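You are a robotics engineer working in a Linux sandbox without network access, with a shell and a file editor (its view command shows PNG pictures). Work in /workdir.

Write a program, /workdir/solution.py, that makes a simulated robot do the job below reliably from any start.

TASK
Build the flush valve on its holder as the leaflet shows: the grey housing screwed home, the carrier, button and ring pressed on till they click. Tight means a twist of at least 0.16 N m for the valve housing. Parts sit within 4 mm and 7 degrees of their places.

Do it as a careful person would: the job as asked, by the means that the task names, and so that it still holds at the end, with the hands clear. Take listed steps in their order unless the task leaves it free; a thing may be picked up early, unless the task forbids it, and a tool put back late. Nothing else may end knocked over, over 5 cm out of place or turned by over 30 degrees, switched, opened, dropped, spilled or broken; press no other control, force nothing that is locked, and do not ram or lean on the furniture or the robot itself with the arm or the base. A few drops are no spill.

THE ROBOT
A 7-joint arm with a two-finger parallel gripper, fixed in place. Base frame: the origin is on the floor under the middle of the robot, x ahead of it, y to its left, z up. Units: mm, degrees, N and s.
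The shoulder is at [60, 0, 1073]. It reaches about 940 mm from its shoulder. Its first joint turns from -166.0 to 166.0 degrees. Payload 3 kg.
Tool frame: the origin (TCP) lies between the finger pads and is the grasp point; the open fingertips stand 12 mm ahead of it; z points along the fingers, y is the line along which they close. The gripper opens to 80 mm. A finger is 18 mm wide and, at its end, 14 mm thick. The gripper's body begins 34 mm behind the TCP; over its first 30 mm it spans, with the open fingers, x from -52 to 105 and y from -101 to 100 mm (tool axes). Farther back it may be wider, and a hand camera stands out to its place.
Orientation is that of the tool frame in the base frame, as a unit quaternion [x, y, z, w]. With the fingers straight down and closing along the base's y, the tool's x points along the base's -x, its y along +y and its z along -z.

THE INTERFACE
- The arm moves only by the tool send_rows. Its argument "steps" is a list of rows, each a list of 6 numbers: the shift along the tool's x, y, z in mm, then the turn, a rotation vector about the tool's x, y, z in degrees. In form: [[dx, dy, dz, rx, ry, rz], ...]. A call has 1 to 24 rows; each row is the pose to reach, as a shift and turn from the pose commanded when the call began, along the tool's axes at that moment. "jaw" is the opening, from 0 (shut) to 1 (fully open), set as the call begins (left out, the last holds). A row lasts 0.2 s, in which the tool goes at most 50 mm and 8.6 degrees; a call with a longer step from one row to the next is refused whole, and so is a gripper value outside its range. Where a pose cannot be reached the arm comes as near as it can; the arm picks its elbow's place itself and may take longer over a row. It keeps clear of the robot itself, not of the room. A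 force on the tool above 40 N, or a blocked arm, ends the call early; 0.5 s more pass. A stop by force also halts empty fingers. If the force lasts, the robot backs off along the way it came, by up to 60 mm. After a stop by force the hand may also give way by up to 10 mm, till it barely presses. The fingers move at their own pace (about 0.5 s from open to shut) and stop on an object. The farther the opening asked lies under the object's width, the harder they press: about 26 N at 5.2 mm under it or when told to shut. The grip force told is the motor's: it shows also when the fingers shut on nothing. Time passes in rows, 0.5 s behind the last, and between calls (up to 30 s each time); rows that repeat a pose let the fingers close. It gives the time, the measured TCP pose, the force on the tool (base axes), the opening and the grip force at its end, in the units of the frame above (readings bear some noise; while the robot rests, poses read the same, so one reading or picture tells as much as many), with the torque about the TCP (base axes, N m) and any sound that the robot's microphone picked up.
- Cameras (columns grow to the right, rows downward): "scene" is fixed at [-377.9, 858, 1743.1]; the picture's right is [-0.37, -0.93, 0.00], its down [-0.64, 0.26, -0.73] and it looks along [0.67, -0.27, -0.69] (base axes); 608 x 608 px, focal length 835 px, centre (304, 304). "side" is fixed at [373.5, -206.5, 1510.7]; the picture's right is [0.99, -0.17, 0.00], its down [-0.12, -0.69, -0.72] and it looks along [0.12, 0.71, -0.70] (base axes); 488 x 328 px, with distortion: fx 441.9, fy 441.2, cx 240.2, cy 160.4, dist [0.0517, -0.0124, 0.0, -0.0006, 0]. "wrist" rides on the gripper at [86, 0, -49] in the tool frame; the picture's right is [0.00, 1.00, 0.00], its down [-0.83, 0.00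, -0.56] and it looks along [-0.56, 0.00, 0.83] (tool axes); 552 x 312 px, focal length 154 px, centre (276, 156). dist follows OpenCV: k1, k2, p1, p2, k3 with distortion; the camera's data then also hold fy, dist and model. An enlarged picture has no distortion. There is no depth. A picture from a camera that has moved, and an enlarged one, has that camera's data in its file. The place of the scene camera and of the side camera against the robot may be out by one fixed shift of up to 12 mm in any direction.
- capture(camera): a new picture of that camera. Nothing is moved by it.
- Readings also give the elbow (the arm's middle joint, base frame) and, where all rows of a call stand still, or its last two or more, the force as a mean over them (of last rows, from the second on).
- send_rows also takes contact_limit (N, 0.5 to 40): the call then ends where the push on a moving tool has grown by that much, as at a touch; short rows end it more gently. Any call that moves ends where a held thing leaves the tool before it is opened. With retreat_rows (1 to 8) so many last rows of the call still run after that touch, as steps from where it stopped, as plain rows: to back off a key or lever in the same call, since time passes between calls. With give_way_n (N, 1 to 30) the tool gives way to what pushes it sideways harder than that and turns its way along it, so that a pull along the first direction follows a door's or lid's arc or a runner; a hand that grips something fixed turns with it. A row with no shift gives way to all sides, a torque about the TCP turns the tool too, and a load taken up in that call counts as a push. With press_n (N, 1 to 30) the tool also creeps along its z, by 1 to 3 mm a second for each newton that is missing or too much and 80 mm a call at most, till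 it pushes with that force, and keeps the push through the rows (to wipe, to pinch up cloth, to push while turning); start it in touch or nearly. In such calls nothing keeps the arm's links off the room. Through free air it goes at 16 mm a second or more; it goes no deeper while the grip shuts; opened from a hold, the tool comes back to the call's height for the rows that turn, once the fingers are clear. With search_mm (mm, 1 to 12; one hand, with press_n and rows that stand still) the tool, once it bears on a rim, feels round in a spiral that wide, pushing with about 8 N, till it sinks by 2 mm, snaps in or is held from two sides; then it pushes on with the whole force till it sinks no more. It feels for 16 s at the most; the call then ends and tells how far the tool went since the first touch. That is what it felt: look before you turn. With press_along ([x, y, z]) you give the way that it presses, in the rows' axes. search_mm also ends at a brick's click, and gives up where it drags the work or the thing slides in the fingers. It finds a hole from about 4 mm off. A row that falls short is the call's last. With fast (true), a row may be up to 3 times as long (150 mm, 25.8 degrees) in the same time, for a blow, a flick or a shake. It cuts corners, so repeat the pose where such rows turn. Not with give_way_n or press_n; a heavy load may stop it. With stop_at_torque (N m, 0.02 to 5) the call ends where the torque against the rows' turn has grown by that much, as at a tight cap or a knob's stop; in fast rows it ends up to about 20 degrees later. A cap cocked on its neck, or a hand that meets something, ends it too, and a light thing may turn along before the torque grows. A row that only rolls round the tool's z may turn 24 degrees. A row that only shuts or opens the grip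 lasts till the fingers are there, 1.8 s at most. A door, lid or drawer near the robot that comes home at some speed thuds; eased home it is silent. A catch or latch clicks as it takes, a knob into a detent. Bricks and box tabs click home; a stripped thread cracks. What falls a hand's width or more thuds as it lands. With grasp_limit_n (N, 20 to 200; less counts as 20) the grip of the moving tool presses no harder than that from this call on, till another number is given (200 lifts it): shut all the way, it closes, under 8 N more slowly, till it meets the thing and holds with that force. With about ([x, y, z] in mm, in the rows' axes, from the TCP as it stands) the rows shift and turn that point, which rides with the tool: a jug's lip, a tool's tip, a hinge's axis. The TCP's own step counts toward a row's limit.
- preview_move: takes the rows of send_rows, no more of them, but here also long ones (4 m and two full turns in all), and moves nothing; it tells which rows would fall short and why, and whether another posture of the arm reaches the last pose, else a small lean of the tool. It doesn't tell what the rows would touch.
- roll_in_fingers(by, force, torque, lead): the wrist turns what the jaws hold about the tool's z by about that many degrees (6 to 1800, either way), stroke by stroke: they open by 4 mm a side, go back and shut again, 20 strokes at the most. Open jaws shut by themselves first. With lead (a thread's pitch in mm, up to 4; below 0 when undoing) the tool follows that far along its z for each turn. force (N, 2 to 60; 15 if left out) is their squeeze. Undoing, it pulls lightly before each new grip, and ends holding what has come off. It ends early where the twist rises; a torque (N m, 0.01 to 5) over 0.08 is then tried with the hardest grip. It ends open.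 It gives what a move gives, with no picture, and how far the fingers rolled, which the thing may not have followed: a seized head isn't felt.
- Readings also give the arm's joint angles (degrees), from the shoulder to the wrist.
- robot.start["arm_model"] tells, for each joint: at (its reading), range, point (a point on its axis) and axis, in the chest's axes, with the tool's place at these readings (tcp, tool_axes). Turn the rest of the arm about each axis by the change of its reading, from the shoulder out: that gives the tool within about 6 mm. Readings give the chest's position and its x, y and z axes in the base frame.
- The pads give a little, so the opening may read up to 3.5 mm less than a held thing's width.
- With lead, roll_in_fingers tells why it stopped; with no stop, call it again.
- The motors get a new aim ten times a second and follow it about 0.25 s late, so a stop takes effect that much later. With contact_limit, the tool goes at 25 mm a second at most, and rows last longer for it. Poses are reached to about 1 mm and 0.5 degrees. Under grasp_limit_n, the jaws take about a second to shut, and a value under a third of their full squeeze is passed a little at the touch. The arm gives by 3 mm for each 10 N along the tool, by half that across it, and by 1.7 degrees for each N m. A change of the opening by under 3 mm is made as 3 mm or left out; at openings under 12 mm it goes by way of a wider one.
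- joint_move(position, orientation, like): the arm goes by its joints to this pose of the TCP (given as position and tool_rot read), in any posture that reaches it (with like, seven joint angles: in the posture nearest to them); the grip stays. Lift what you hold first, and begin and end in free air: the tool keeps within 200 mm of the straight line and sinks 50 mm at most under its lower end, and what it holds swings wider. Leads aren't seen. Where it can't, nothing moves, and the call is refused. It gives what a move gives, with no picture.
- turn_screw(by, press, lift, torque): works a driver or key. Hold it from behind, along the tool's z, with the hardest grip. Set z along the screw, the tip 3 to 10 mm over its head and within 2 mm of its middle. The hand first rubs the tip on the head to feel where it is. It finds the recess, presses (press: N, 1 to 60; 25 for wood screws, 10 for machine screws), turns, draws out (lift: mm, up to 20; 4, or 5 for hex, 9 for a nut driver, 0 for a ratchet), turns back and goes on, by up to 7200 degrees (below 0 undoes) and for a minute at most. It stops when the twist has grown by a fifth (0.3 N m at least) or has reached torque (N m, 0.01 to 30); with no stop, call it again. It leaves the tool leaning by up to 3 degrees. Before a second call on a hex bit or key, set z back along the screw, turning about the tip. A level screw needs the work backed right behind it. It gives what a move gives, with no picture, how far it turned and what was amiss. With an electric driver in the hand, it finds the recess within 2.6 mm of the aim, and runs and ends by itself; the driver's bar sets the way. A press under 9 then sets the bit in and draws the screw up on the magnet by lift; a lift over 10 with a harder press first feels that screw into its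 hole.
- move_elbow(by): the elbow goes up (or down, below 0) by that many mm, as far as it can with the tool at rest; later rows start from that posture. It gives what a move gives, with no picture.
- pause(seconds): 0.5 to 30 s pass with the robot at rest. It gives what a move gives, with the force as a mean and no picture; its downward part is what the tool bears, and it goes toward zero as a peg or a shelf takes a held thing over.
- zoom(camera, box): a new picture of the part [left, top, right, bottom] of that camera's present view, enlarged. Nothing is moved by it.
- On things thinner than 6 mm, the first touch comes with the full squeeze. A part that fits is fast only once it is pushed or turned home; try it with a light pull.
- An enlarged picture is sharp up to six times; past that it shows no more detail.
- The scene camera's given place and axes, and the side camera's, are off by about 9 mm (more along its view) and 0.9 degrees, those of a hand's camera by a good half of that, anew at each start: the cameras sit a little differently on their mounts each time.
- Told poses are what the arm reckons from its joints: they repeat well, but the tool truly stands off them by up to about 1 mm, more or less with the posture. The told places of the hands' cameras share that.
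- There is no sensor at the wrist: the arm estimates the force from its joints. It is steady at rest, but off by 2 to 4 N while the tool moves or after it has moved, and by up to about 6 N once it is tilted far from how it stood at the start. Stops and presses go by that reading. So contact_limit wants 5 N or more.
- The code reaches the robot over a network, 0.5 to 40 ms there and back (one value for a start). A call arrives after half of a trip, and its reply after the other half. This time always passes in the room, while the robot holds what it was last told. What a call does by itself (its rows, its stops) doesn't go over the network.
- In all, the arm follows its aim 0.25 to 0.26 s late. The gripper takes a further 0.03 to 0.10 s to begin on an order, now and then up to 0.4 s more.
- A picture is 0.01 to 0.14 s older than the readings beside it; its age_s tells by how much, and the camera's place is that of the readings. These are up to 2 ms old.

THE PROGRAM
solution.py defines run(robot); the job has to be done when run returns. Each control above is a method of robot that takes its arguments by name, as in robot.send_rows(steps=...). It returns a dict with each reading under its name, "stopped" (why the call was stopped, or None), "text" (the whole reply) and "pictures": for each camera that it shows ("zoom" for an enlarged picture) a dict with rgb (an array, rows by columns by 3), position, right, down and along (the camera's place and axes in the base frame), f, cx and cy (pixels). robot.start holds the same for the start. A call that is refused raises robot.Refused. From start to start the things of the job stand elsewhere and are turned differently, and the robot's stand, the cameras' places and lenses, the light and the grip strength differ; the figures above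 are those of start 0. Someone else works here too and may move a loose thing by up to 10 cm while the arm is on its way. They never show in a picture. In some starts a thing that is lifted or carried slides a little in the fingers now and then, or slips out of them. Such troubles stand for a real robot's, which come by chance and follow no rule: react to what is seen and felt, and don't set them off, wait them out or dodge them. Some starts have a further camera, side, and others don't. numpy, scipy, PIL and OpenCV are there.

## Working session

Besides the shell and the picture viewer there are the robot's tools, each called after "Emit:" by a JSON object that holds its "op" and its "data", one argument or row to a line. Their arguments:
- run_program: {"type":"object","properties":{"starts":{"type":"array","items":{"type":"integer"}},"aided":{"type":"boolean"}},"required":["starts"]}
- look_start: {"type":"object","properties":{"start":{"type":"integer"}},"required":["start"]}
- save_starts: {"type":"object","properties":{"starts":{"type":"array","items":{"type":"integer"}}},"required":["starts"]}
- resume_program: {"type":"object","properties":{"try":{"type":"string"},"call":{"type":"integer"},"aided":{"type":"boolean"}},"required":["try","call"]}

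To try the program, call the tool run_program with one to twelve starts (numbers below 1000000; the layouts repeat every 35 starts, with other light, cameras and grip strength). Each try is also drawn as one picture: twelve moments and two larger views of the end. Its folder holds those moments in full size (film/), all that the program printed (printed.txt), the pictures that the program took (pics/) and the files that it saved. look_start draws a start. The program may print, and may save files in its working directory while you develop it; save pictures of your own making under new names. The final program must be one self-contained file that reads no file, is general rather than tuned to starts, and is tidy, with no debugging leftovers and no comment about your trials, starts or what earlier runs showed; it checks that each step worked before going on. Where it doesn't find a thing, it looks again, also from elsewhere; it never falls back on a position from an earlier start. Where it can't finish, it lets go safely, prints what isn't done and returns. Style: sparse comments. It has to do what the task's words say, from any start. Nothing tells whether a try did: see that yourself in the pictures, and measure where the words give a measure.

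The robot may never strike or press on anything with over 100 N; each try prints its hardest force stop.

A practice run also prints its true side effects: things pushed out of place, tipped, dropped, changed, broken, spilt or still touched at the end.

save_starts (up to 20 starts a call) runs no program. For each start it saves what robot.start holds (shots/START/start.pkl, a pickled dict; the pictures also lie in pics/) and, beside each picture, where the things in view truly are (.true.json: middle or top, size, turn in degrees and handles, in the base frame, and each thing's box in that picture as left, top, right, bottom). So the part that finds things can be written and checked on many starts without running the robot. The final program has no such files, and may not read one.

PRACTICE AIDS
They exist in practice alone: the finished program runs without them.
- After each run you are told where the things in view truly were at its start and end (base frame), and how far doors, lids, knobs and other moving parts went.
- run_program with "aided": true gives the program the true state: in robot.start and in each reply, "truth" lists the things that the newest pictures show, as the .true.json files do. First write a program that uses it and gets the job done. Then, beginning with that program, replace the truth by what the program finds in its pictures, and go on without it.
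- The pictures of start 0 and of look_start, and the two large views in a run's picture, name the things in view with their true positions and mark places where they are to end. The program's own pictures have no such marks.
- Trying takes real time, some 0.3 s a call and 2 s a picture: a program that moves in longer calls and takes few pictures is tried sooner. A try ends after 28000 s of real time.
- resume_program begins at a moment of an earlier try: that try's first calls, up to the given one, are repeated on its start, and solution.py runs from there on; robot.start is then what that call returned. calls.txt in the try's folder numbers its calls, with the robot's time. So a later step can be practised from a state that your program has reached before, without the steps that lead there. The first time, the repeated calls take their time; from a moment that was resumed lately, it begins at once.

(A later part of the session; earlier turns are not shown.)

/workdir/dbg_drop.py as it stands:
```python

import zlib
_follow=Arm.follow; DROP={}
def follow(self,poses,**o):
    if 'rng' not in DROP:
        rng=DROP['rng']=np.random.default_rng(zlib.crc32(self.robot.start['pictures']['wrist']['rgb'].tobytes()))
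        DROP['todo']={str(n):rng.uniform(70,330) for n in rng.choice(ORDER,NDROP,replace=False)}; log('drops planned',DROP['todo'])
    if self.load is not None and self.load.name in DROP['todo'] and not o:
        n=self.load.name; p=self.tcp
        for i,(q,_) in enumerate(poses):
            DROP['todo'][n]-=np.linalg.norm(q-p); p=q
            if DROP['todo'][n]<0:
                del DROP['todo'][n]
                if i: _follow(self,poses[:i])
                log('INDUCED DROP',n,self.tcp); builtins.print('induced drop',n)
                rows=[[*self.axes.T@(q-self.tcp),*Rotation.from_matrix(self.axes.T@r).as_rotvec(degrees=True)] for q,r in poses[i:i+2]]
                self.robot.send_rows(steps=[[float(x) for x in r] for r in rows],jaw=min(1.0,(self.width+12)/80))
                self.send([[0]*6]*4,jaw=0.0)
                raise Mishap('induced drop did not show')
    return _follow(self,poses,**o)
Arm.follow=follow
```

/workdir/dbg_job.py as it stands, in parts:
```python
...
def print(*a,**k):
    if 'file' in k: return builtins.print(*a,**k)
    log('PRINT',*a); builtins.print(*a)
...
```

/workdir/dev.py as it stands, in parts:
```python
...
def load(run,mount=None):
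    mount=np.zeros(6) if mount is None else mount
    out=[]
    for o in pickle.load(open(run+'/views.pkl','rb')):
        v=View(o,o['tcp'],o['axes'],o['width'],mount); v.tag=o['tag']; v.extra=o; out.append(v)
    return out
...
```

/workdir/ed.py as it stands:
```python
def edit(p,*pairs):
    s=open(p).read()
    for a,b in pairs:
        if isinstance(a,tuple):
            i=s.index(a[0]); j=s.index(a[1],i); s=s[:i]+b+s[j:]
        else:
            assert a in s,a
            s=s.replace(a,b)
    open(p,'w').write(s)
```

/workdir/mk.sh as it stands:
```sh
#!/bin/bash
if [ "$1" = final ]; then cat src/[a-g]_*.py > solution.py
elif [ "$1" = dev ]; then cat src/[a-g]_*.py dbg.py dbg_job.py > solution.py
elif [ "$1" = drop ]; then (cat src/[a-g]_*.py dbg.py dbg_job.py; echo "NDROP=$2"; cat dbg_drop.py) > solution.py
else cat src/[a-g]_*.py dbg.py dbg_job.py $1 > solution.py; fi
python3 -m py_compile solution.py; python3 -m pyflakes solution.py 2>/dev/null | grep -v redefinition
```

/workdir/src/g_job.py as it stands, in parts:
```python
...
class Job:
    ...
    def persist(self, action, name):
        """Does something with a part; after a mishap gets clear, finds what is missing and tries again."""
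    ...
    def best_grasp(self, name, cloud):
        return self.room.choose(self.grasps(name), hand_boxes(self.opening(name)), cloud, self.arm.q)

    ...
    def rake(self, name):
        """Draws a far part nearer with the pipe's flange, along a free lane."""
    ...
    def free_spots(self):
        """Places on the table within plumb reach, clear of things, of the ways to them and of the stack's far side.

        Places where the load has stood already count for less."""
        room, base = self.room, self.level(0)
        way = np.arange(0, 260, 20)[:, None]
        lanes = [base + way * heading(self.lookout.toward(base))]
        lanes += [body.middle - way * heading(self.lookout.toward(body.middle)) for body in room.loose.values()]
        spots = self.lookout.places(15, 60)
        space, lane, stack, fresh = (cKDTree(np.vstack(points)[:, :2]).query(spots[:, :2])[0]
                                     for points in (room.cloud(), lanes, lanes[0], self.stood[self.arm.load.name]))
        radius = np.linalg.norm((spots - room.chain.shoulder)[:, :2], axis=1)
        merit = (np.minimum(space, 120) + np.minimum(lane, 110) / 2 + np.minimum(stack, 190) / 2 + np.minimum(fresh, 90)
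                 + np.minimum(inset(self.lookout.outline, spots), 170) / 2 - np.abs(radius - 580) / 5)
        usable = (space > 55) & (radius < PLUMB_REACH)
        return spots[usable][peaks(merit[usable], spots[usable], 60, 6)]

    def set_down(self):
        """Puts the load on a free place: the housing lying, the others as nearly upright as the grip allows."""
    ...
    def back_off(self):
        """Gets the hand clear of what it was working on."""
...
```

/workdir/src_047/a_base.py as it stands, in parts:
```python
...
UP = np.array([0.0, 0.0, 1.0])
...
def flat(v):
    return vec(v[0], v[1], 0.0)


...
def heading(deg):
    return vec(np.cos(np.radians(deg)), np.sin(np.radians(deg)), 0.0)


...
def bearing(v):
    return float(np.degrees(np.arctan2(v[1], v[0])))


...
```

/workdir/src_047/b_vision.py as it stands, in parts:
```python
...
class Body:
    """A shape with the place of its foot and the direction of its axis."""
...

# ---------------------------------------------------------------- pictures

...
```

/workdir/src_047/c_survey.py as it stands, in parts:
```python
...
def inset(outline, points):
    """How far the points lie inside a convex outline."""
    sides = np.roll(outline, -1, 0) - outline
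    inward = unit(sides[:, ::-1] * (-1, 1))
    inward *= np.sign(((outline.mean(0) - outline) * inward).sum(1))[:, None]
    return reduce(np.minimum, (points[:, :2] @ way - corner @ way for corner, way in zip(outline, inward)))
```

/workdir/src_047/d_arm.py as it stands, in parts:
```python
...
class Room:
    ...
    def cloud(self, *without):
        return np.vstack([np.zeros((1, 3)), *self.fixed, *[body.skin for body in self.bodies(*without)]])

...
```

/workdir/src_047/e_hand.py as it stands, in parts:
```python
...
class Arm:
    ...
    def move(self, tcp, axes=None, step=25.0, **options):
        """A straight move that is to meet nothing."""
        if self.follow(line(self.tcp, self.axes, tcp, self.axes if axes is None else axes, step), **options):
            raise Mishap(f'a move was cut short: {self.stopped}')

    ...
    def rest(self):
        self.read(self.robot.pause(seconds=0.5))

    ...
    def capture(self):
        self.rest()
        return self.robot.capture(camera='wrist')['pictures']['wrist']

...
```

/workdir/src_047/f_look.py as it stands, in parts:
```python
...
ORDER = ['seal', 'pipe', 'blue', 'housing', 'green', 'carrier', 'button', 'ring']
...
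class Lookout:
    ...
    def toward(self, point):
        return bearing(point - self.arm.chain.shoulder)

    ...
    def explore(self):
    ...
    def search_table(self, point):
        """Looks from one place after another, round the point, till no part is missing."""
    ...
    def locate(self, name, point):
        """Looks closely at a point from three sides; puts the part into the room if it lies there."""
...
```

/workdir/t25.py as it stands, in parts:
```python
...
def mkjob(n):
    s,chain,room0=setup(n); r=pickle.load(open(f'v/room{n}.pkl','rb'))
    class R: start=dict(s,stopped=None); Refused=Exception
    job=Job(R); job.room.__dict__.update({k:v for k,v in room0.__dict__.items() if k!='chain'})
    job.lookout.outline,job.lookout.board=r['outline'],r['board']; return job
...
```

```bash
cd /workdir; tail -45 runs/060_start303/solution.py; ls exp2*.py; cat exp21.py | head -40; sed -n 85,95p runs/047_start193/calls.txt; sed -n 119,127p runs/047_start193/calls.txt; head -3 runs/047_start193/log.txt | cut -c1-400
```

```text
import numpy as np
from scipy.spatial.transform import Rotation
def show(r): print(r['t'],r['position'],r['force'],r.get('mean force'),r['wrist_torque'],r['width'],r.get('heard'),(r.get('stopped') or '')[:70])
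def run(robot):
    r=robot.start; show(r)
    for k in range(40):
        R=Rotation.from_quat(r['tool_rot']).as_matrix()
        r=robot.send_rows(steps=[[*map(float,R.T@[0,0,-0.6]),0,0,0]]*3); show(r)
        if r['stopped'] or r.get('heard') or r['mean force'][2]>29: break
    robot.zoom(camera='wrist',box=[226,140,326,240])
exp2.py
exp20.py
exp21.py
def truth_of(robot,name):
    r=robot.capture(camera='scene'); r2=robot.capture(camera='wrist')
    for t in r['truth']+r2['truth']:
        if NAMES.get(t['name'])==name: return t
def toss(job,robot,name,tilt,T,onblock=False):
    arm=job.arm; room=job.room
    def gr(self,n):
        b=room.loose[n]; o=grasps(b,job.lookout.toward(b.middle))
        return [(abs(np.degrees(np.arcsin(x[1][1][1][2,0]))-tilt),)+x[1:] for x in o]
    Job.grasps=gr
    job.grasp(name)
    spots=job.free_spots() if not onblock else [job.level(0)+55*heading(h) for h in range(0,360,60)]
    arm.go([(h/3+2*k,[(s+h*UP,hand(yaw,T))]) for k,s in enumerate(spots) for yaw in range(0,360,30) for h in (range(30,150,12) if not onblock else (130,150))])
    log('release at',arm.tcp,arm.held.axis,arm.held.skin[:,2].min())
    arm.jaws(80); arm.move(arm.tcp+120*UP); p=arm.tcp
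    room.unexplored=TALLEST
    job.lookout.overview(job.lookout.toward(p),np.clip(np.linalg.norm(flat(p-arm.chain.shoulder))-70,400,640))
    room.unexplored=0
    t=truth_of(robot,name); log(name,t); print(name,t['centre'],t['tilt'])
    SAVE[-1].update(truth=t,name=name,known={b.name:(b.foot,b.axis) for b in room.bodies()},colour=job.lookout.colour,table=room.table,outline=job.lookout.outline,board=job.lookout.board)
    c=vec(*t['centre'])
    for turned in (180,90,270):
        try:
            arm.go([(cost+h/8,[(c+h*UP-hand(yaw)@vec(10,0,0),hand(yaw))]) for cost,yaw in up_to(job.lookout.toward(c)+turned,45) for h in (90,120,150,180)],80)
        except Mishap: continue
        arm.rest()
        R=SHAPES[name]; ball=Body('button',c-8*UP)
        arm.close_up(ball,np.hypot(R.radius,R.height/2)+4,low=-20,high=36); SAVE[-1].update(truth=t,name=name,tag='loc:'+name)
    room.fixed.append(c+hoops([(np.hypot(R.radius,R.height/2),h) for h in (-10,10,30)],10))
def run(robot):
    robot=Spy(robot); job=Job(robot); job.lookout.explore()
    k=int(abs(job.level(0)[0]))%3
    plan=[[('ring',40,-90),('button',40,-90),('carrier',24,-90),('pipe',0,90),('green',0,90)],
          [('ring',-12,78),('button',-12,78),('carrier',0,65),('seal',0,85),('pipe',0,30)],
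          [('ring',40,-90,1),('button',0,0,1),('carrier',0,0,1),('blue',0,30,1)]]
    k={439:0,509:1,368:2,580:0,297:1}.get(min((439,509,368,580,297),key=lambda x:abs(x-job.level(0)[0])))
    for p in plan[k]:
        try: toss(job,robot,*p)
        except Mishap as m:
            print(p,m); job.arm.jaws(80); job.back_off()
85 104.2 s send_rows
86 105.5 s send_rows
87 106.5 s pause
88 106.5 s capture
89 107.5 s pause
90 107.5 s zoom
91 108.5 s pause
92 110.8 s send_rows
93 112.3 s send_rows
94 113.5 s send_rows
95 114.4 s send_rows
119 149.5 s send_rows
120 150.5 s pause
121 150.5 s zoom
122 162.0 s pause
123 163.5 s send_rows
124 168.9 s pause
125 174.6 s pause
126 180.3 s pause
127 185.7 s pause
[0s 0r #0] drops planned {'seal': 224.57539875365782, 'pipe': 230.10986965592136}
[44s 62r #54] search_table [] {'housing': ([737.0, 27.0, 768.0], [-0.4, -0.9, 0.0])}
[89s 83r #82] explore mount [ 2.26  3.61 -7.83 -0.25 -0.15 -0.22] base [670.32 149.88 759.03] {'blue': [544.0, 318.0], 'green': [563.0, 173.0], 'seal': [797.0, 470.0], 'housing': [737.0, 27.0], 'pipe': [582.0, 451.0], 'carrier': [694.0, 392.0], 'ring': [724.0, -139.0], 'button': [558.0, 34.0]}
```

Emit:
{"op": "save_starts", "data": {
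  "starts": [31,193]
}}

```text
shots/31: start.pkl, pics/000_scene.true.json, pics/000_wrist.true.json, pics/000_side.true.json
shots/193: start.pkl, pics/000_scene.true.json, pics/000_wrist.true.json, pics/000_side.true.json
```

```bash
cd /workdir; python3 - <<'E'
from ed import edit
edit('src/g_job.py',
("""        lanes += [body.middle - way * heading(self.lookout.toward(body.middle)) for body in room.loose.values()]
""","""        middles = [room.loose[name].middle for name in ORDER if name in room.loose]
        lanes += [middle - way * heading(self.lookout.toward(middle)) for middle in middles]
"""),
("""        space, lane, stack, fresh = (cKDTree(np.vstack(points)[:, :2]).query(spots[:, :2])[0]
                                     for points in (room.cloud(), lanes, lanes[0], self.stood[self.arm.load.name]))
""","""        space, lane, ahead, fresh = (cKDTree(np.vstack(points)[:, :2]).query(spots[:, :2])[0]
                                     for points in (room.cloud(), lanes, lanes[:2], self.stood[self.arm.load.name]))
"""),
("np.minimum(stack, 190)","np.minimum(ahead, 190)"),
("""        Places where the load has stood already count for less.""","""        The way to the next part counts most; places where the load has stood already count for less."""))
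E
cat > t27.py <<'E'
from t25 import *
def one(n):
    job=mkjob(n); room=job.room; out=[]
    for name in ('pipe','button','blue','housing'):
        b0=room.loose.pop(name); job.arm.load=b0
        spot=job.free_spots()[0]
        room.loose[name]=Body(name,spot) if name!='housing' else Body(name,spot+29*UP-50*heading(job.lookout.toward(spot)),heading(job.lookout.toward(spot)))
        g=job.best_grasp(name,room.cloud(name)); s=job.best_grasp('seal',room.cloud('seal')); del room.loose[name]
        s0=job.best_grasp('seal',room.cloud('seal'))
        out.append('%s r%d sp%d in%d %s%s'%(name[:2],np.linalg.norm(flat(spot-room.chain.shoulder)),np.linalg.norm((room.cloud()-spot)[:,:2],axis=1).min(),inset(job.lookout.outline,spot[None])[0],'' if g and g[0][3] else '!',' BLOCKS' if s0 and not s else ''))
        room.loose[name]=b0
    return out
if __name__=='__main__':
    for n,o in enumerate(Pool(2).map(one,range(20))): print(n,' | '.join(o))
E
python3 t27.py
```

```text
0 pi r601 sp116 in167  | bu r601 sp116 in167  | bl r601 sp116 in167  | ho r614 sp125 in178 
1 pi r723 sp127 in167  | bu r723 sp127 in167  | bl r723 sp127 in167  | ho r723 sp127 in167 
2 pi r619 sp120 in176  | bu r583 sp129 in176  | bl r619 sp120 in176  | ho r619 sp120 in176 
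3 pi r737 sp125 in132  | bu r737 sp125 in132  | bl r747 sp129 in164  | ho r737 sp125 in132 
4 pi r580 sp171 in198  | bu r580 sp171 in198  | bl r580 sp171 in198  | ho r580 sp248 in198 
5 pi r693 sp122 in235  | bu r693 sp122 in235  | bl r693 sp122 in235  | ho r693 sp122 in235 
6 pi r591 sp130 in177  | bu r591 sp130 in177  | bl r591 sp130 in177  | ho r591 sp130 in177 
7 pi r577 sp127 in169  | bu r577 sp127 in169  | bl r577 sp214 in169  | ho r577 sp127 in169 
8 pi r582 sp175 in155  | bu r582 sp175 in155  | bl r582 sp175 in155  | ho r582 sp175 in155 
9 pi r581 sp121 in209  | bu r581 sp121 in209  | bl r581 sp121 in209  | ho r581 sp166 in209 
10 pi r675 sp123 in170  | bu r631 sp133 in172  | bl r675 sp123 in170  | ho r591 sp130 in216 
11 pi r740 sp169 in170  | bu r740 sp169 in170  | bl r740 sp169 in170  | ho r583 sp118 in177 
12 pi r737 sp127 in170  | bu r737 sp127 in170  | bl r737 sp127 in170  | ho r737 sp127 in170 
13 pi r651 sp130 in169  | bu r651 sp130 in169  | bl r651 sp130 in169  | ho r580 sp116 in199 
14 pi r647 sp124 in189  | bu r647 sp124 in189  | bl r647 sp124 in189  | ho r647 sp124 in189 
15 pi r748 sp124 in166  | bu r748 sp124 in166  | bl r748 sp124 in166  | ho r748 sp124 in166 
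16 pi r632 sp122 in143  | bu r632 sp122 in143  | bl r632 sp122 in143  | ho r632 sp122 in143 
17 pi r612 sp123 in173  | bu r612 sp123 in173  | bl r612 sp123 in173  | ho r612 sp123 in173 
18 pi r646 sp121 in178  | bu r646 sp121 in178  | bl r646 sp121 in178  | ho r646 sp121 in178 
19 pi r603 sp121 in170  | bu r603 sp121 in170  | bl r603 sp121 in170  | ho r581 sp136 in170 
```

```bash
cd /workdir; cat > mkresume.py <<'E'
import pickle,sys
s=pickle.load(open(f'shots/{sys.argv[1]}/start.pkl','rb'))
keep={k:v for k,v in s.items() if k not in('pictures','text','truth')}
open('dbg_res.py','w').write('SAVED='+repr(keep)+'''
_run2=run
class Res:
    def __init__(s,r):
        s.r=r; s.Refused=r.Refused
        pics={c:r.capture(camera=c)['pictures'][c] for c in ('scene','wrist')}
        s.start=dict(SAVED,pictures=pics,stopped=None)
    def __getattr__(s,k): return getattr(s.r,k)
def build(self):
    self.arm.rest(); self.arm.move(self.arm.tcp+80*UP-80*heading(bearing(self.arm.tcp)))
    self.lookout.explore()
    self.persist(self.fetch,'seal'); self.set_down()
Job.build=build
def run(robot): _run2(Res(robot))
''')
E
python3 mkresume.py 193; head -c 600 dbg_res.py; ./mk.sh dbg_res.py
```

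```text
SAVED={'stopped': None, 't': 0.0, 'position': [516.5, -129.0, 1121.4], 'tool_rot': [0.0, 1.0, 0.0, 0.0], 'force': [0.0, 0.0, 0.0], 'wrist_torque': [0.0, 0.0, 0.0], 'width': 80.0, 'finger_force': 0.0, 'joint angles': [-6.3, -14.8, -8.8, 127.2, -2.4, 67.5, -13.8], 'elbow': [57.0, -11.9, 1399.0], 'chest position': [-0.0, -0.3, 1073.0], 'chest axes': [[1.0, 0.0004, 0.0], [-0.0004, 1.0, 0.0], [0.0, 0.0, 1.0]], 'arm_model': {'at': [-6.29, -14.82, -8.79, 127.2, -2.39, 67.47, -13.84], 'range': [[-164.0, 164.0], [-99.0, 99.0], [-164.0, 164.0], [6.0, 174.0], [-164.0, 164.0], [-33.0, 179.0], [-209.0, 119
```

Emit:
{"op": "resume_program", "data": {
  "try": "047_start193",
  "call": 122,
  "aided": true
}}

```text
start 193: the program ran to its end; ended at 477 s after 253 calls; force stops 0; side effects: none; picture: runs/063_start193/film.png
truly, at the start (base frame, mm): valve seal middle [795.0, 470.0, 744.0], turned -125.0 degrees; overflow pipe middle [581.0, 450.0, 815.0], turned -153.0 degrees; large float middle [543.0, 318.0, 760.0], turned -60.0 degrees; small float middle [562.0, 173.0, 753.0], turned -131.0 degrees; valve housing middle [736.0, 27.0, 769.0], turned -25.0 degrees; button carrier middle [689.0, 390.0, 757.0], turned -148.0 degrees; half flush button middle [558.0, 34.0, 749.0], turned 51.0 degrees; full flush ring middle [723.0, -139.0, 746.0], turned -50.0 degrees
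truly, at the end (base frame, mm): 
seal: the seal slipped out of the fingers
the seal slipped out of the fingers. Not done: seal, overflow pipe, large float, housing, small float, carrier, button, ring
```

```bash
cd /workdir; ls -d runs/06*; cut -c1-260 runs/063_start193/log.txt | tail -50
```

```text
runs/060_start303
runs/061_start127
runs/061_start193
runs/061_start31
runs/063_start193
[214s 120r #59] search_table [] {'housing': ([736.0, 28.0, 768.0], [-0.4, -0.9, 0.0])}
[256s 139r #86] explore mount [ 2.16  3.47 -7.84 -0.23 -0.11 -0.21] base [670.33 149.93 758.83] {'blue': [544.0, 318.0], 'green': [562.0, 173.0], 'seal': [874.0, 532.0], 'housing': [736.0, 28.0], 'pipe': [582.0, 451.0], 'carrier': [693.0, 395.0], 'ring': [723.
[270s 152r #94] sight pipe [581.61 449.91 815.83] moved [-0.02 -1.49  0.  ] 0.99
[275s 154r #98] sight pipe [581.18 449.89 815.83] moved [-0.42 -0.01  0.  ] 0.94
[282s 159r #107] check_load pipe [  0.52  -0.1  130.62] [  0.27   0.   -57.3 ] 0.93 w 26.1
[282s 159r #107] grasp pipe direct True w 26.1 ff 33.4 tilt 0 [47.2 34.4 -7.6 93.3  5.8 52.7 56.2]
[324s 199r #129] check_load pipe [  3.44  -0.04 130.58] [ -1.23  -0.04 -57.29] 1.0 w 26.1
[345s 221r #147] lower 748.0:1 746.8:1 745.7:1 745.2:1 743.7:1 742.8:0 741.8:1 741.8:0 741.8:3 741.8:5 741.8:7 741.8:5 drift [-0.1  0.3] F [1.48 0.17 5.05]
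[348s 223r #149] search_table [] {'housing': ([736.0, 28.0, 770.0], [-0.4, -0.9, 0.0])}
[348s 223r #149] set_down [ 649.4 -265.3  920.1]
[348s 223r #149] rake seal [795.35 480.84 744.83]
[366s 238r #159] sight seal [805.06 472.81 744.83] moved [ 9.71 -8.03  0.  ] 0.99
[371s 241r #163] sight seal [805.02 473.01 744.83] moved [-0.04  0.19  0.  ] 1.0
[372s 242r #165]    ! send_rows [803.2, 472.1, 757.8] [29.9, 91.8, 8.8, 25.1, -10.5, 30.1, -178.6]  {'out of reach, approached as far as the arm can': 'row 1 (row 1: the arm is stretched; short by 3.0 mm and 0.0 degrees)'}
[379s 248r #172] check_load seal [-10.93  -0.37  19.84] [ 26.38  -0.03 -50.86] 0.97 w 42.9
[379s 248r #172] grasp seal direct False w 42.9 ff 32.4 tilt 33 [  31.8   78.6    1.1   43.3   -1.2   24.7 -180.6]
[388s 258r #178] check_load seal [-11.61  -0.43  22.88] [ 26.97   1.09 -50.54] 0.92 w 42.0
[397s 267r #186]    ! send_rows [604.6, 515.2, 773.0] [47.1, 53.9, -3.1, 86.0, -43.3, 27.3, -97.9] stopped in row 3: the held thing left the tool; the commanded pose is now the measured one {}
[397s 267r #186] lower 748.2:1 drift [0.1 0.2] F [ 1.91 -1.79  1.38]
[397s 267r #186] PRINT seal: the seal slipped out of the fingers
[438s 300r #222] locate seal [606.94 514.66 744.83] True (3, 0.96, array([606.44, 514.34, 745.02]), array([-0., -0.,  1.]))
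[438s 300r #222] search_table [] {'housing': ([736.0, 28.0, 770.0], [-0.4, -0.9, 0.0])}
[451s 307r #230] sight seal [606.47 514.58 745.02] moved [0.03 0.24 0.  ] 0.91
[456s 310r #234] sight seal [606.59 514.58 745.02] moved [0.11 0.01 0.  ] 0.99
[464s 319r #243] check_load seal [-0.28 -0.14 13.43] [ -1.36  -0.17 -57.28] 0.99 w 42.3
[464s 319r #243] grasp seal direct True w 42.3 ff 32.7 tilt 0 [  38.8   57.2    6.4   71.4   -6.7   51.5 -131.6]
[470s 329r #246]    ! send_rows [750.4, 204.6, 942.0] [14.8, 38.0, 2.2, 82.3, -1.3, 60.0, -142.4] stopped in row 4: the held thing left the tool; the commanded pose is now the measured one {'heard': 'thud'}
[470s 329r #246] PRINT the seal slipped out of the fingers. Not done: seal, overflow pipe, large float, housing, small float, carrier, button, ring
```

View /workdir/runs/063_start193/film.png

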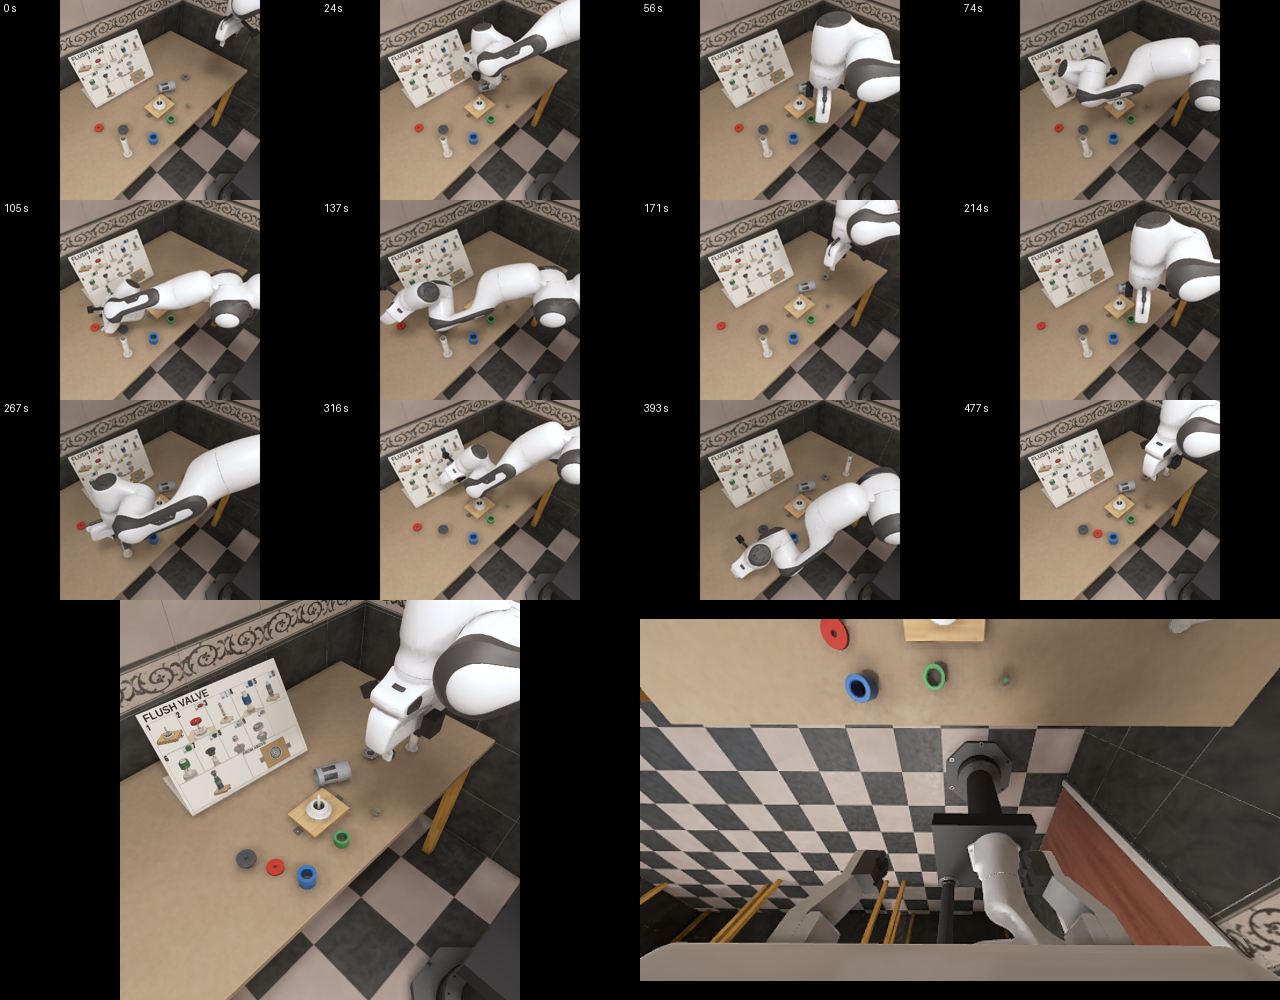

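```bash
cd /workdir; cat > exp30.py <<'E'
def build(self):
    self.lookout.explore()
    for name in ('button','ring','carrier','green','blue'):
        b=self.room.loose[name]; r=np.linalg.norm(flat(b.middle-self.arm.chain.shoulder))
        if r<690: continue
        try:
            self.rake(name); guess=self.room.loose.pop(name)
            self.room.unexplored=60; ok=self.lookout.locate(name,guess.middle); self.room.unexplored=0
            print(name,round(r),'from',b.middle,'guess',guess.middle,ok,*((self.room.loose[name].middle,self.room.loose[name].axis) if ok else ()))
            if not ok: self.lookout.search_table(guess.middle)
        except Mishap as m:
            print(name,round(r),m); self.back_off()
            if self.arm.load is not None: self.set_down()
            self.lookout.search_table(self.arm.tcp)
Job.build=build
E
./mk.sh exp30.py
```

```text
(no output)
```

Emit:
{"op": "run_program", "data": {
  "starts": [22,31],
  "aided": true
}}

```text
start 22: the program ran to its end; ended at 467 s after 316 calls; force stops 0; side effects: none; picture: runs/064_start22/film.png
truly, at the start (base frame, mm): valve seal middle [241.0, 777.0, 744.0], turned -160.0 degrees; overflow pipe middle [227.0, 634.0, 815.0], turned 68.0 degrees; large float middle [279.0, 539.0, 760.0], turned -161.0 degrees; small float middle [472.0, 403.0, 753.0], turned 59.0 degrees; valve housing middle [615.0, 276.0, 769.0], turned 1.0 degrees; button carrier middle [315.0, 679.0, 757.0], turned -142.0 degrees; half flush button middle [698.0, 539.0, 749.0], turned -153.0 degrees; full flush ring middle [698.0, 375.0, 746.0], turned -112.0 degrees
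truly, at the end (base frame, mm): valve seal middle [241.0, 777.0, 744.0], turned -160.0 degrees; overflow pipe middle [741.0, 291.0, 815.0], turned 172.0 degrees; large float middle [279.0, 539.0, 760.0], turned -161.0 degrees; small float middle [472.0, 403.0, 753.0], turned 59.0 degrees; valve housing middle [615.0, 276.0, 769.0], turned 1.0 degrees; button carrier middle [249.0, 625.0, 757.0], turned -152.0 degrees; half flush button middle [672.0, 453.0, 749.0], turned -165.0 degrees; full flush ring middle [608.0, 388.0, 746.0], turned -122.0 degrees
button 835 from [697.7  539.11 748.69] guess [666.96 453.7  748.69] True [672.28 452.8  748.66] [0. 0. 1.]
ring 740 from [697.87 375.51 746.49] guess [607.04 390.75 746.49] True [607.82 387.67 746.81] [0. 0. 1.]
carrier 726 from [314.39 680.3  756.79] guess [248.09 625.65 756.79] True [249.08 624.28 757.56] [0. 0. 1.]
The flush valve is built.

start 31: the program ran to its end; ended at 424 s after 318 calls; force stops 0; side effects: none; picture: runs/064_start31/film.png
truly, at the start (base frame, mm): valve seal middle [369.0, 804.0, 744.0], turned -34.0 degrees; overflow pipe middle [304.0, 653.0, 815.0], turned -31.0 degrees; large float middle [98.0, 726.0, 760.0], turned 53.0 degrees; small float middle [733.0, 296.0, 753.0], turned 42.0 degrees; valve housing middle [527.0, 418.0, 769.0], turned 29.0 degrees; button carrier middle [457.0, 627.0, 757.0], turned -124.0 degrees; half flush button middle [434.0, 219.0, 749.0], turned 87.0 degrees; full flush ring middle [233.0, 444.0, 746.0], turned 88.0 degrees; flush valve leaflet middle [654.0, 697.0, 873.0], turned -40.0 degrees
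truly, at the end (base frame, mm): valve seal middle [369.0, 804.0, 744.0], turned -34.0 degrees; overflow pipe middle [680.0, 66.0, 815.0], turned -47.0 degrees; large float middle [54.0, 669.0, 760.0], turned 50.0 degrees; small float middle [650.0, 298.0, 753.0], turned 38.0 degrees; valve housing middle [527.0, 418.0, 769.0], turned 29.0 degrees; button carrier middle [471.0, 545.0, 757.0], turned -116.0 degrees; half flush button middle [434.0, 219.0, 749.0], turned 87.0 degrees; full flush ring middle [233.0, 444.0, 746.0], turned 88.0 degrees
carrier 746 from [459.25 629.79 756.96] guess [470.66 544.63 756.96] True [471.36 545.53 757.64] [0. 0. 1.]
green 737 from [735.03 295.85 753.16] guess [647.37 305.58 753.16] True [650.37 298.42 753.46] [-0.  0.  1.]
blue 731 from [ 99.52 729.78 760.16] guess [ 53.65 659.41 760.16] True [ 54.85 669.37 760.42] [-0. -0.  1.]
The flush valve is built.
```

```bash
cd /workdir; tail -4 runs/047_start194/printed.txt; grep -E "INDUCED|PRINT" runs/047_start194/log.txt | cut -c1-160 | tail -4; rm -rf src_064; cp -r src src_064; ./mk.sh dev; awk 'length>125' src/*.py | head
```

```text
large float: the large float is not where it was
induced drop housing
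housing: the housing slipped out of the fingers
the housing is nowhere to be seen. Not done: housing, small float, carrier, button, ring
[393s 323r #350] PRINT large float: the large float is not where it was
[513s 411r #452] INDUCED DROP housing [411.1 211.5 981.6]
[515s 412r #454] PRINT housing: the housing slipped out of the fingers
[694s 557r #671] PRINT the housing is nowhere to be seen. Not done: housing, small float, carrier, button, ring
```

Emit:
{"op": "run_program", "data": {
  "starts": [211,214,217,220,223,226,229,233],
  "aided": true
}}

```text
start 211: the program ran to its end; ended at 1031 s after 844 calls; force stops 0; side effects: none; picture: runs/065_start211/film.png
truly, at the start (base frame, mm): valve seal middle [286.0, 553.0, 744.0], turned 153.0 degrees; overflow pipe middle [448.0, 415.0, 815.0], turned -112.0 degrees; large float middle [442.0, 669.0, 760.0], turned 175.0 degrees; small float middle [695.0, 437.0, 753.0], turned 128.0 degrees; valve housing middle [548.0, 602.0, 769.0], turned 34.0 degrees; button carrier middle [393.0, 531.0, 757.0], turned 16.0 degrees; half flush button middle [481.0, 311.0, 749.0], turned 88.0 degrees; full flush ring middle [686.0, 336.0, 746.0], turned 126.0 degrees
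truly, at the end (base frame, mm): valve seal middle [509.0, 510.0, 786.0], turned 146.0 degrees; overflow pipe middle [509.0, 509.0, 865.0], turned -55.0 degrees; large float middle [508.0, 509.0, 814.0], turned -173.0 degrees; small float middle [509.0, 509.0, 883.0], turned 108.0 degrees; valve housing middle [509.0, 509.0, 820.0], turned -146.0 degrees; button carrier middle [509.0, 509.0, 941.0], turned -14.0 degrees; half flush button middle [509.0, 509.0, 956.0], turned 66.0 degrees; full flush ring middle [509.0, 509.0, 954.0], turned 165.0 degrees
The flush valve is built.

start 214: the program ran to its end; ended at 1122 s after 917 calls; force stops 0; side effects: none; picture: runs/065_start214/film.png
truly, at the start (base frame, mm): valve seal middle [306.0, 707.0, 744.0], turned 142.0 degrees; overflow pipe middle [216.0, 651.0, 815.0], turned 82.0 degrees; large float middle [153.0, 837.0, 760.0], turned 168.0 degrees; small float middle [440.0, 588.0, 753.0], turned 91.0 degrees; valve housing middle [410.0, 267.0, 769.0], turned -5.0 degrees; button carrier middle [31.0, 707.0, 757.0], turned -15.0 degrees; half flush button middle [272.0, 397.0, 749.0], turned -159.0 degrees; full flush ring middle [464.0, 434.0, 746.0], turned 144.0 degrees
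truly, at the end (base frame, mm): valve seal middle [297.0, 510.0, 786.0], turned 176.0 degrees; overflow pipe middle [297.0, 509.0, 865.0], turned 82.0 degrees; large float middle [297.0, 509.0, 814.0], turned -133.0 degrees; small float middle [297.0, 509.0, 883.0], turned 71.0 degrees; valve housing middle [297.0, 509.0, 820.0], turned -148.0 degrees; button carrier middle [297.0, 510.0, 941.0], turned -20.0 degrees; half flush button middle [297.0, 510.0, 956.0], turned 167.0 degrees; full flush ring middle [297.0, 510.0, 954.0], turned 142.0 degrees
carrier: the carrier slipped out of the fingers
The flush valve is built.

start 217: the program ran to its end; ended at 1209 s after 987 calls; force stops 0; side effects: none; picture: runs/065_start217/film.png
truly, at the start (base frame, mm): valve seal middle [234.0, 515.0, 744.0], turned -81.0 degrees; overflow pipe middle [471.0, 622.0, 815.0], turned -49.0 degrees; large float middle [139.0, 644.0, 760.0], turned 83.0 degrees; small float middle [572.0, 422.0, 753.0], turned -9.0 degrees; valve housing middle [312.0, 606.0, 769.0], turned -180.0 degrees; button carrier middle [202.0, 414.0, 757.0], turned -45.0 degrees; half flush button middle [550.0, 597.0, 749.0], turned 41.0 degrees; full flush ring middle [819.0, 455.0, 746.0], turned 112.0 degrees
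truly, at the end (base frame, mm): valve seal middle [450.0, 470.0, 786.0], turned -123.0 degrees; overflow pipe middle [450.0, 470.0, 865.0], turned -31.0 degrees; large float middle [450.0, 470.0, 814.0], turned 61.0 degrees; small float middle [450.0, 470.0, 883.0], turned 13.0 degrees; valve housing middle [450.0, 470.0, 820.0], turned 103.0 degrees; button carrier middle [450.0, 470.0, 941.0], turned -54.0 degrees; half flush button middle [450.0, 470.0, 956.0], turned 13.0 degrees; full flush ring middle [450.0, 470.0, 954.0], turned 101.0 degrees
small float: it is not where it was
The flush valve is built.

start 220: the program ran to its end; ended at 1027 s after 870 calls; force stops 0; side effects: none; picture: runs/065_start220/film.png
truly, at the start (base frame, mm): valve seal middle [27.0, 613.0, 744.0], turned -10.0 degrees; overflow pipe middle [187.0, 474.0, 815.0], turned 171.0 degrees; large float middle [340.0, 726.0, 760.0], turned 166.0 degrees; small float middle [284.0, 326.0, 753.0], turned 45.0 degrees; valve housing middle [462.0, 328.0, 769.0], turned 17.0 degrees; button carrier middle [252.0, 693.0, 757.0], turned 4.0 degrees; half flush button middle [634.0, 350.0, 749.0], turned 118.0 degrees; full flush ring middle [495.0, 568.0, 746.0], turned 163.0 degrees
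truly, at the end (base frame, mm): valve seal middle [297.0, 509.0, 786.0], turned -43.0 degrees; overflow pipe middle [297.0, 510.0, 865.0], turned 167.0 degrees; large float middle [296.0, 509.0, 814.0], turned -139.0 degrees; small float middle [297.0, 509.0, 883.0], turned 85.0 degrees; valve housing middle [297.0, 509.0, 820.0], turned 94.0 degrees; button carrier middle [297.0, 510.0, 941.0], turned 14.0 degrees; half flush button middle [297.0, 510.0, 956.0], turned 177.0 degrees; full flush ring middle [297.0, 510.0, 954.0], turned -155.0 degrees
overflow pipe: the overflow pipe slipped out of the fingers
The flush valve is built.

start 223: the program ran to its end; ended at 1200 s after 955 calls; force stops 0; side effects: none; picture: runs/065_start223/film.png
truly, at the start (base frame, mm): valve seal middle [149.0, 587.0, 744.0], turned -5.0 degrees; overflow pipe middle [131.0, 756.0, 815.0], turned -22.0 degrees; large float middle [230.0, 680.0, 760.0], turned 110.0 degrees; small float middle [338.0, 336.0, 753.0], turned -54.0 degrees; valve housing middle [620.0, 441.0, 769.0], turned -28.0 degrees; button carrier middle [368.0, 696.0, 757.0], turned 75.0 degrees; half flush button middle [467.0, 636.0, 749.0], turned 166.0 degrees; full flush ring middle [539.0, 264.0, 746.0], turned -9.0 degrees
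truly, at the end (base frame, mm): valve seal middle [332.0, 545.0, 786.0], turned -41.0 degrees; overflow pipe middle [332.0, 545.0, 865.0], turned -48.0 degrees; large float middle [333.0, 544.0, 814.0], turned 123.0 degrees; small float middle [333.0, 545.0, 883.0], turned -90.0 degrees; valve housing middle [332.0, 544.0, 820.0], turned -105.0 degrees; button carrier middle [332.0, 545.0, 941.0], turned 38.0 degrees; half flush button middle [332.0, 545.0, 956.0], turned 63.0 degrees; full flush ring middle [332.0, 545.0, 954.0], turned 47.0 degrees
button: the button slipped out of the fingers
The flush valve is built.

start 226: the program ran to its end; ended at 1142 s after 941 calls; force stops 0; side effects: none; picture: runs/065_start226/film.png
truly, at the start (base frame, mm): valve seal middle [466.0, 402.0, 744.0], turned 112.0 degrees; overflow pipe middle [370.0, 707.0, 815.0], turned 51.0 degrees; large float middle [251.0, 814.0, 760.0], turned 154.0 degrees; small float middle [652.0, 265.0, 753.0], turned -25.0 degrees; valve housing middle [543.0, 587.0, 769.0], turned -69.0 degrees; button carrier middle [253.0, 606.0, 757.0], turned 64.0 degrees; half flush button middle [271.0, 469.0, 749.0], turned 28.0 degrees; full flush ring middle [349.0, 335.0, 746.0], turned -83.0 degrees
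truly, at the end (base frame, mm): valve seal middle [368.0, 510.0, 786.0], turned 127.0 degrees; overflow pipe middle [368.0, 509.0, 865.0], turned 101.0 degrees; large float middle [367.0, 510.0, 814.0], turned -139.0 degrees; small float middle [368.0, 509.0, 883.0], turned 10.0 degrees; valve housing middle [368.0, 509.0, 820.0], turned -120.0 degrees; button carrier middle [368.0, 509.0, 941.0], turned 37.0 degrees; half flush button middle [368.0, 509.0, 956.0], turned -49.0 degrees; full flush ring middle [368.0, 509.0, 954.0], turned -73.0 degrees
button: the button slipped out of the fingers
The flush valve is built.

start 229: the program ran to its end; ended at 977 s after 828 calls; force stops 0; side effects: none; picture: runs/065_start229/film.png
truly, at the start (base frame, mm): valve seal middle [204.0, 655.0, 744.0], turned -11.0 degrees; overflow pipe middle [-6.0, 746.0, 815.0], turned -175.0 degrees; large float middle [198.0, 414.0, 760.0], turned 144.0 degrees; small float middle [367.0, 261.0, 753.0], turned -89.0 degrees; valve housing middle [480.0, 175.0, 769.0], turned 57.0 degrees; button carrier middle [179.0, 517.0, 757.0], turned -133.0 degrees; half flush button middle [458.0, 419.0, 749.0], turned 67.0 degrees; full flush ring middle [538.0, 294.0, 746.0], turned 158.0 degrees
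truly, at the end (base frame, mm): valve seal middle [333.0, 474.0, 786.0], turned -44.0 degrees; overflow pipe middle [332.0, 474.0, 865.0], turned 179.0 degrees; large float middle [332.0, 473.0, 814.0], turned 127.0 degrees; small float middle [333.0, 474.0, 883.0], turned -38.0 degrees; valve housing middle [332.0, 474.0, 820.0], turned 100.0 degrees; button carrier middle [332.0, 474.0, 941.0], turned -135.0 degrees; half flush button middle [332.0, 474.0, 956.0], turned 108.0 degrees; full flush ring middle [332.0, 474.0, 954.0], turned -144.0 degrees
The flush valve is built.

start 233: the program ran to its end; ended at 1017 s after 855 calls; force stops 0; side effects: none; picture: runs/065_start233/film.png
truly, at the start (base frame, mm): valve seal middle [349.0, 381.0, 744.0], turned 122.0 degrees; overflow pipe middle [371.0, 168.0, 815.0], turned -134.0 degrees; large float middle [485.0, 494.0, 760.0], turned 123.0 degrees; small float middle [638.0, 167.0, 753.0], turned 71.0 degrees; valve housing middle [507.0, 94.0, 769.0], turned 32.0 degrees; button carrier middle [479.0, 347.0, 757.0], turned 113.0 degrees; half flush button middle [789.0, 199.0, 749.0], turned -7.0 degrees; full flush ring middle [621.0, 60.0, 746.0], turned -8.0 degrees
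truly, at the end (base frame, mm): valve seal middle [509.0, 227.0, 786.0], turned 114.0 degrees; overflow pipe middle [510.0, 226.0, 865.0], turned -139.0 degrees; large float middle [509.0, 227.0, 814.0], turned 104.0 degrees; small float middle [509.0, 227.0, 883.0], turned 9.0 degrees; valve housing middle [509.0, 226.0, 820.0], turned -168.0 degrees; button carrier middle [510.0, 226.0, 941.0], turned 149.0 degrees; half flush button middle [510.0, 226.0, 956.0], turned 38.0 degrees; full flush ring middle [510.0, 226.0, 954.0], turned 30.0 degrees
small float: the small float slipped out of the fingers
The flush valve is built.
```

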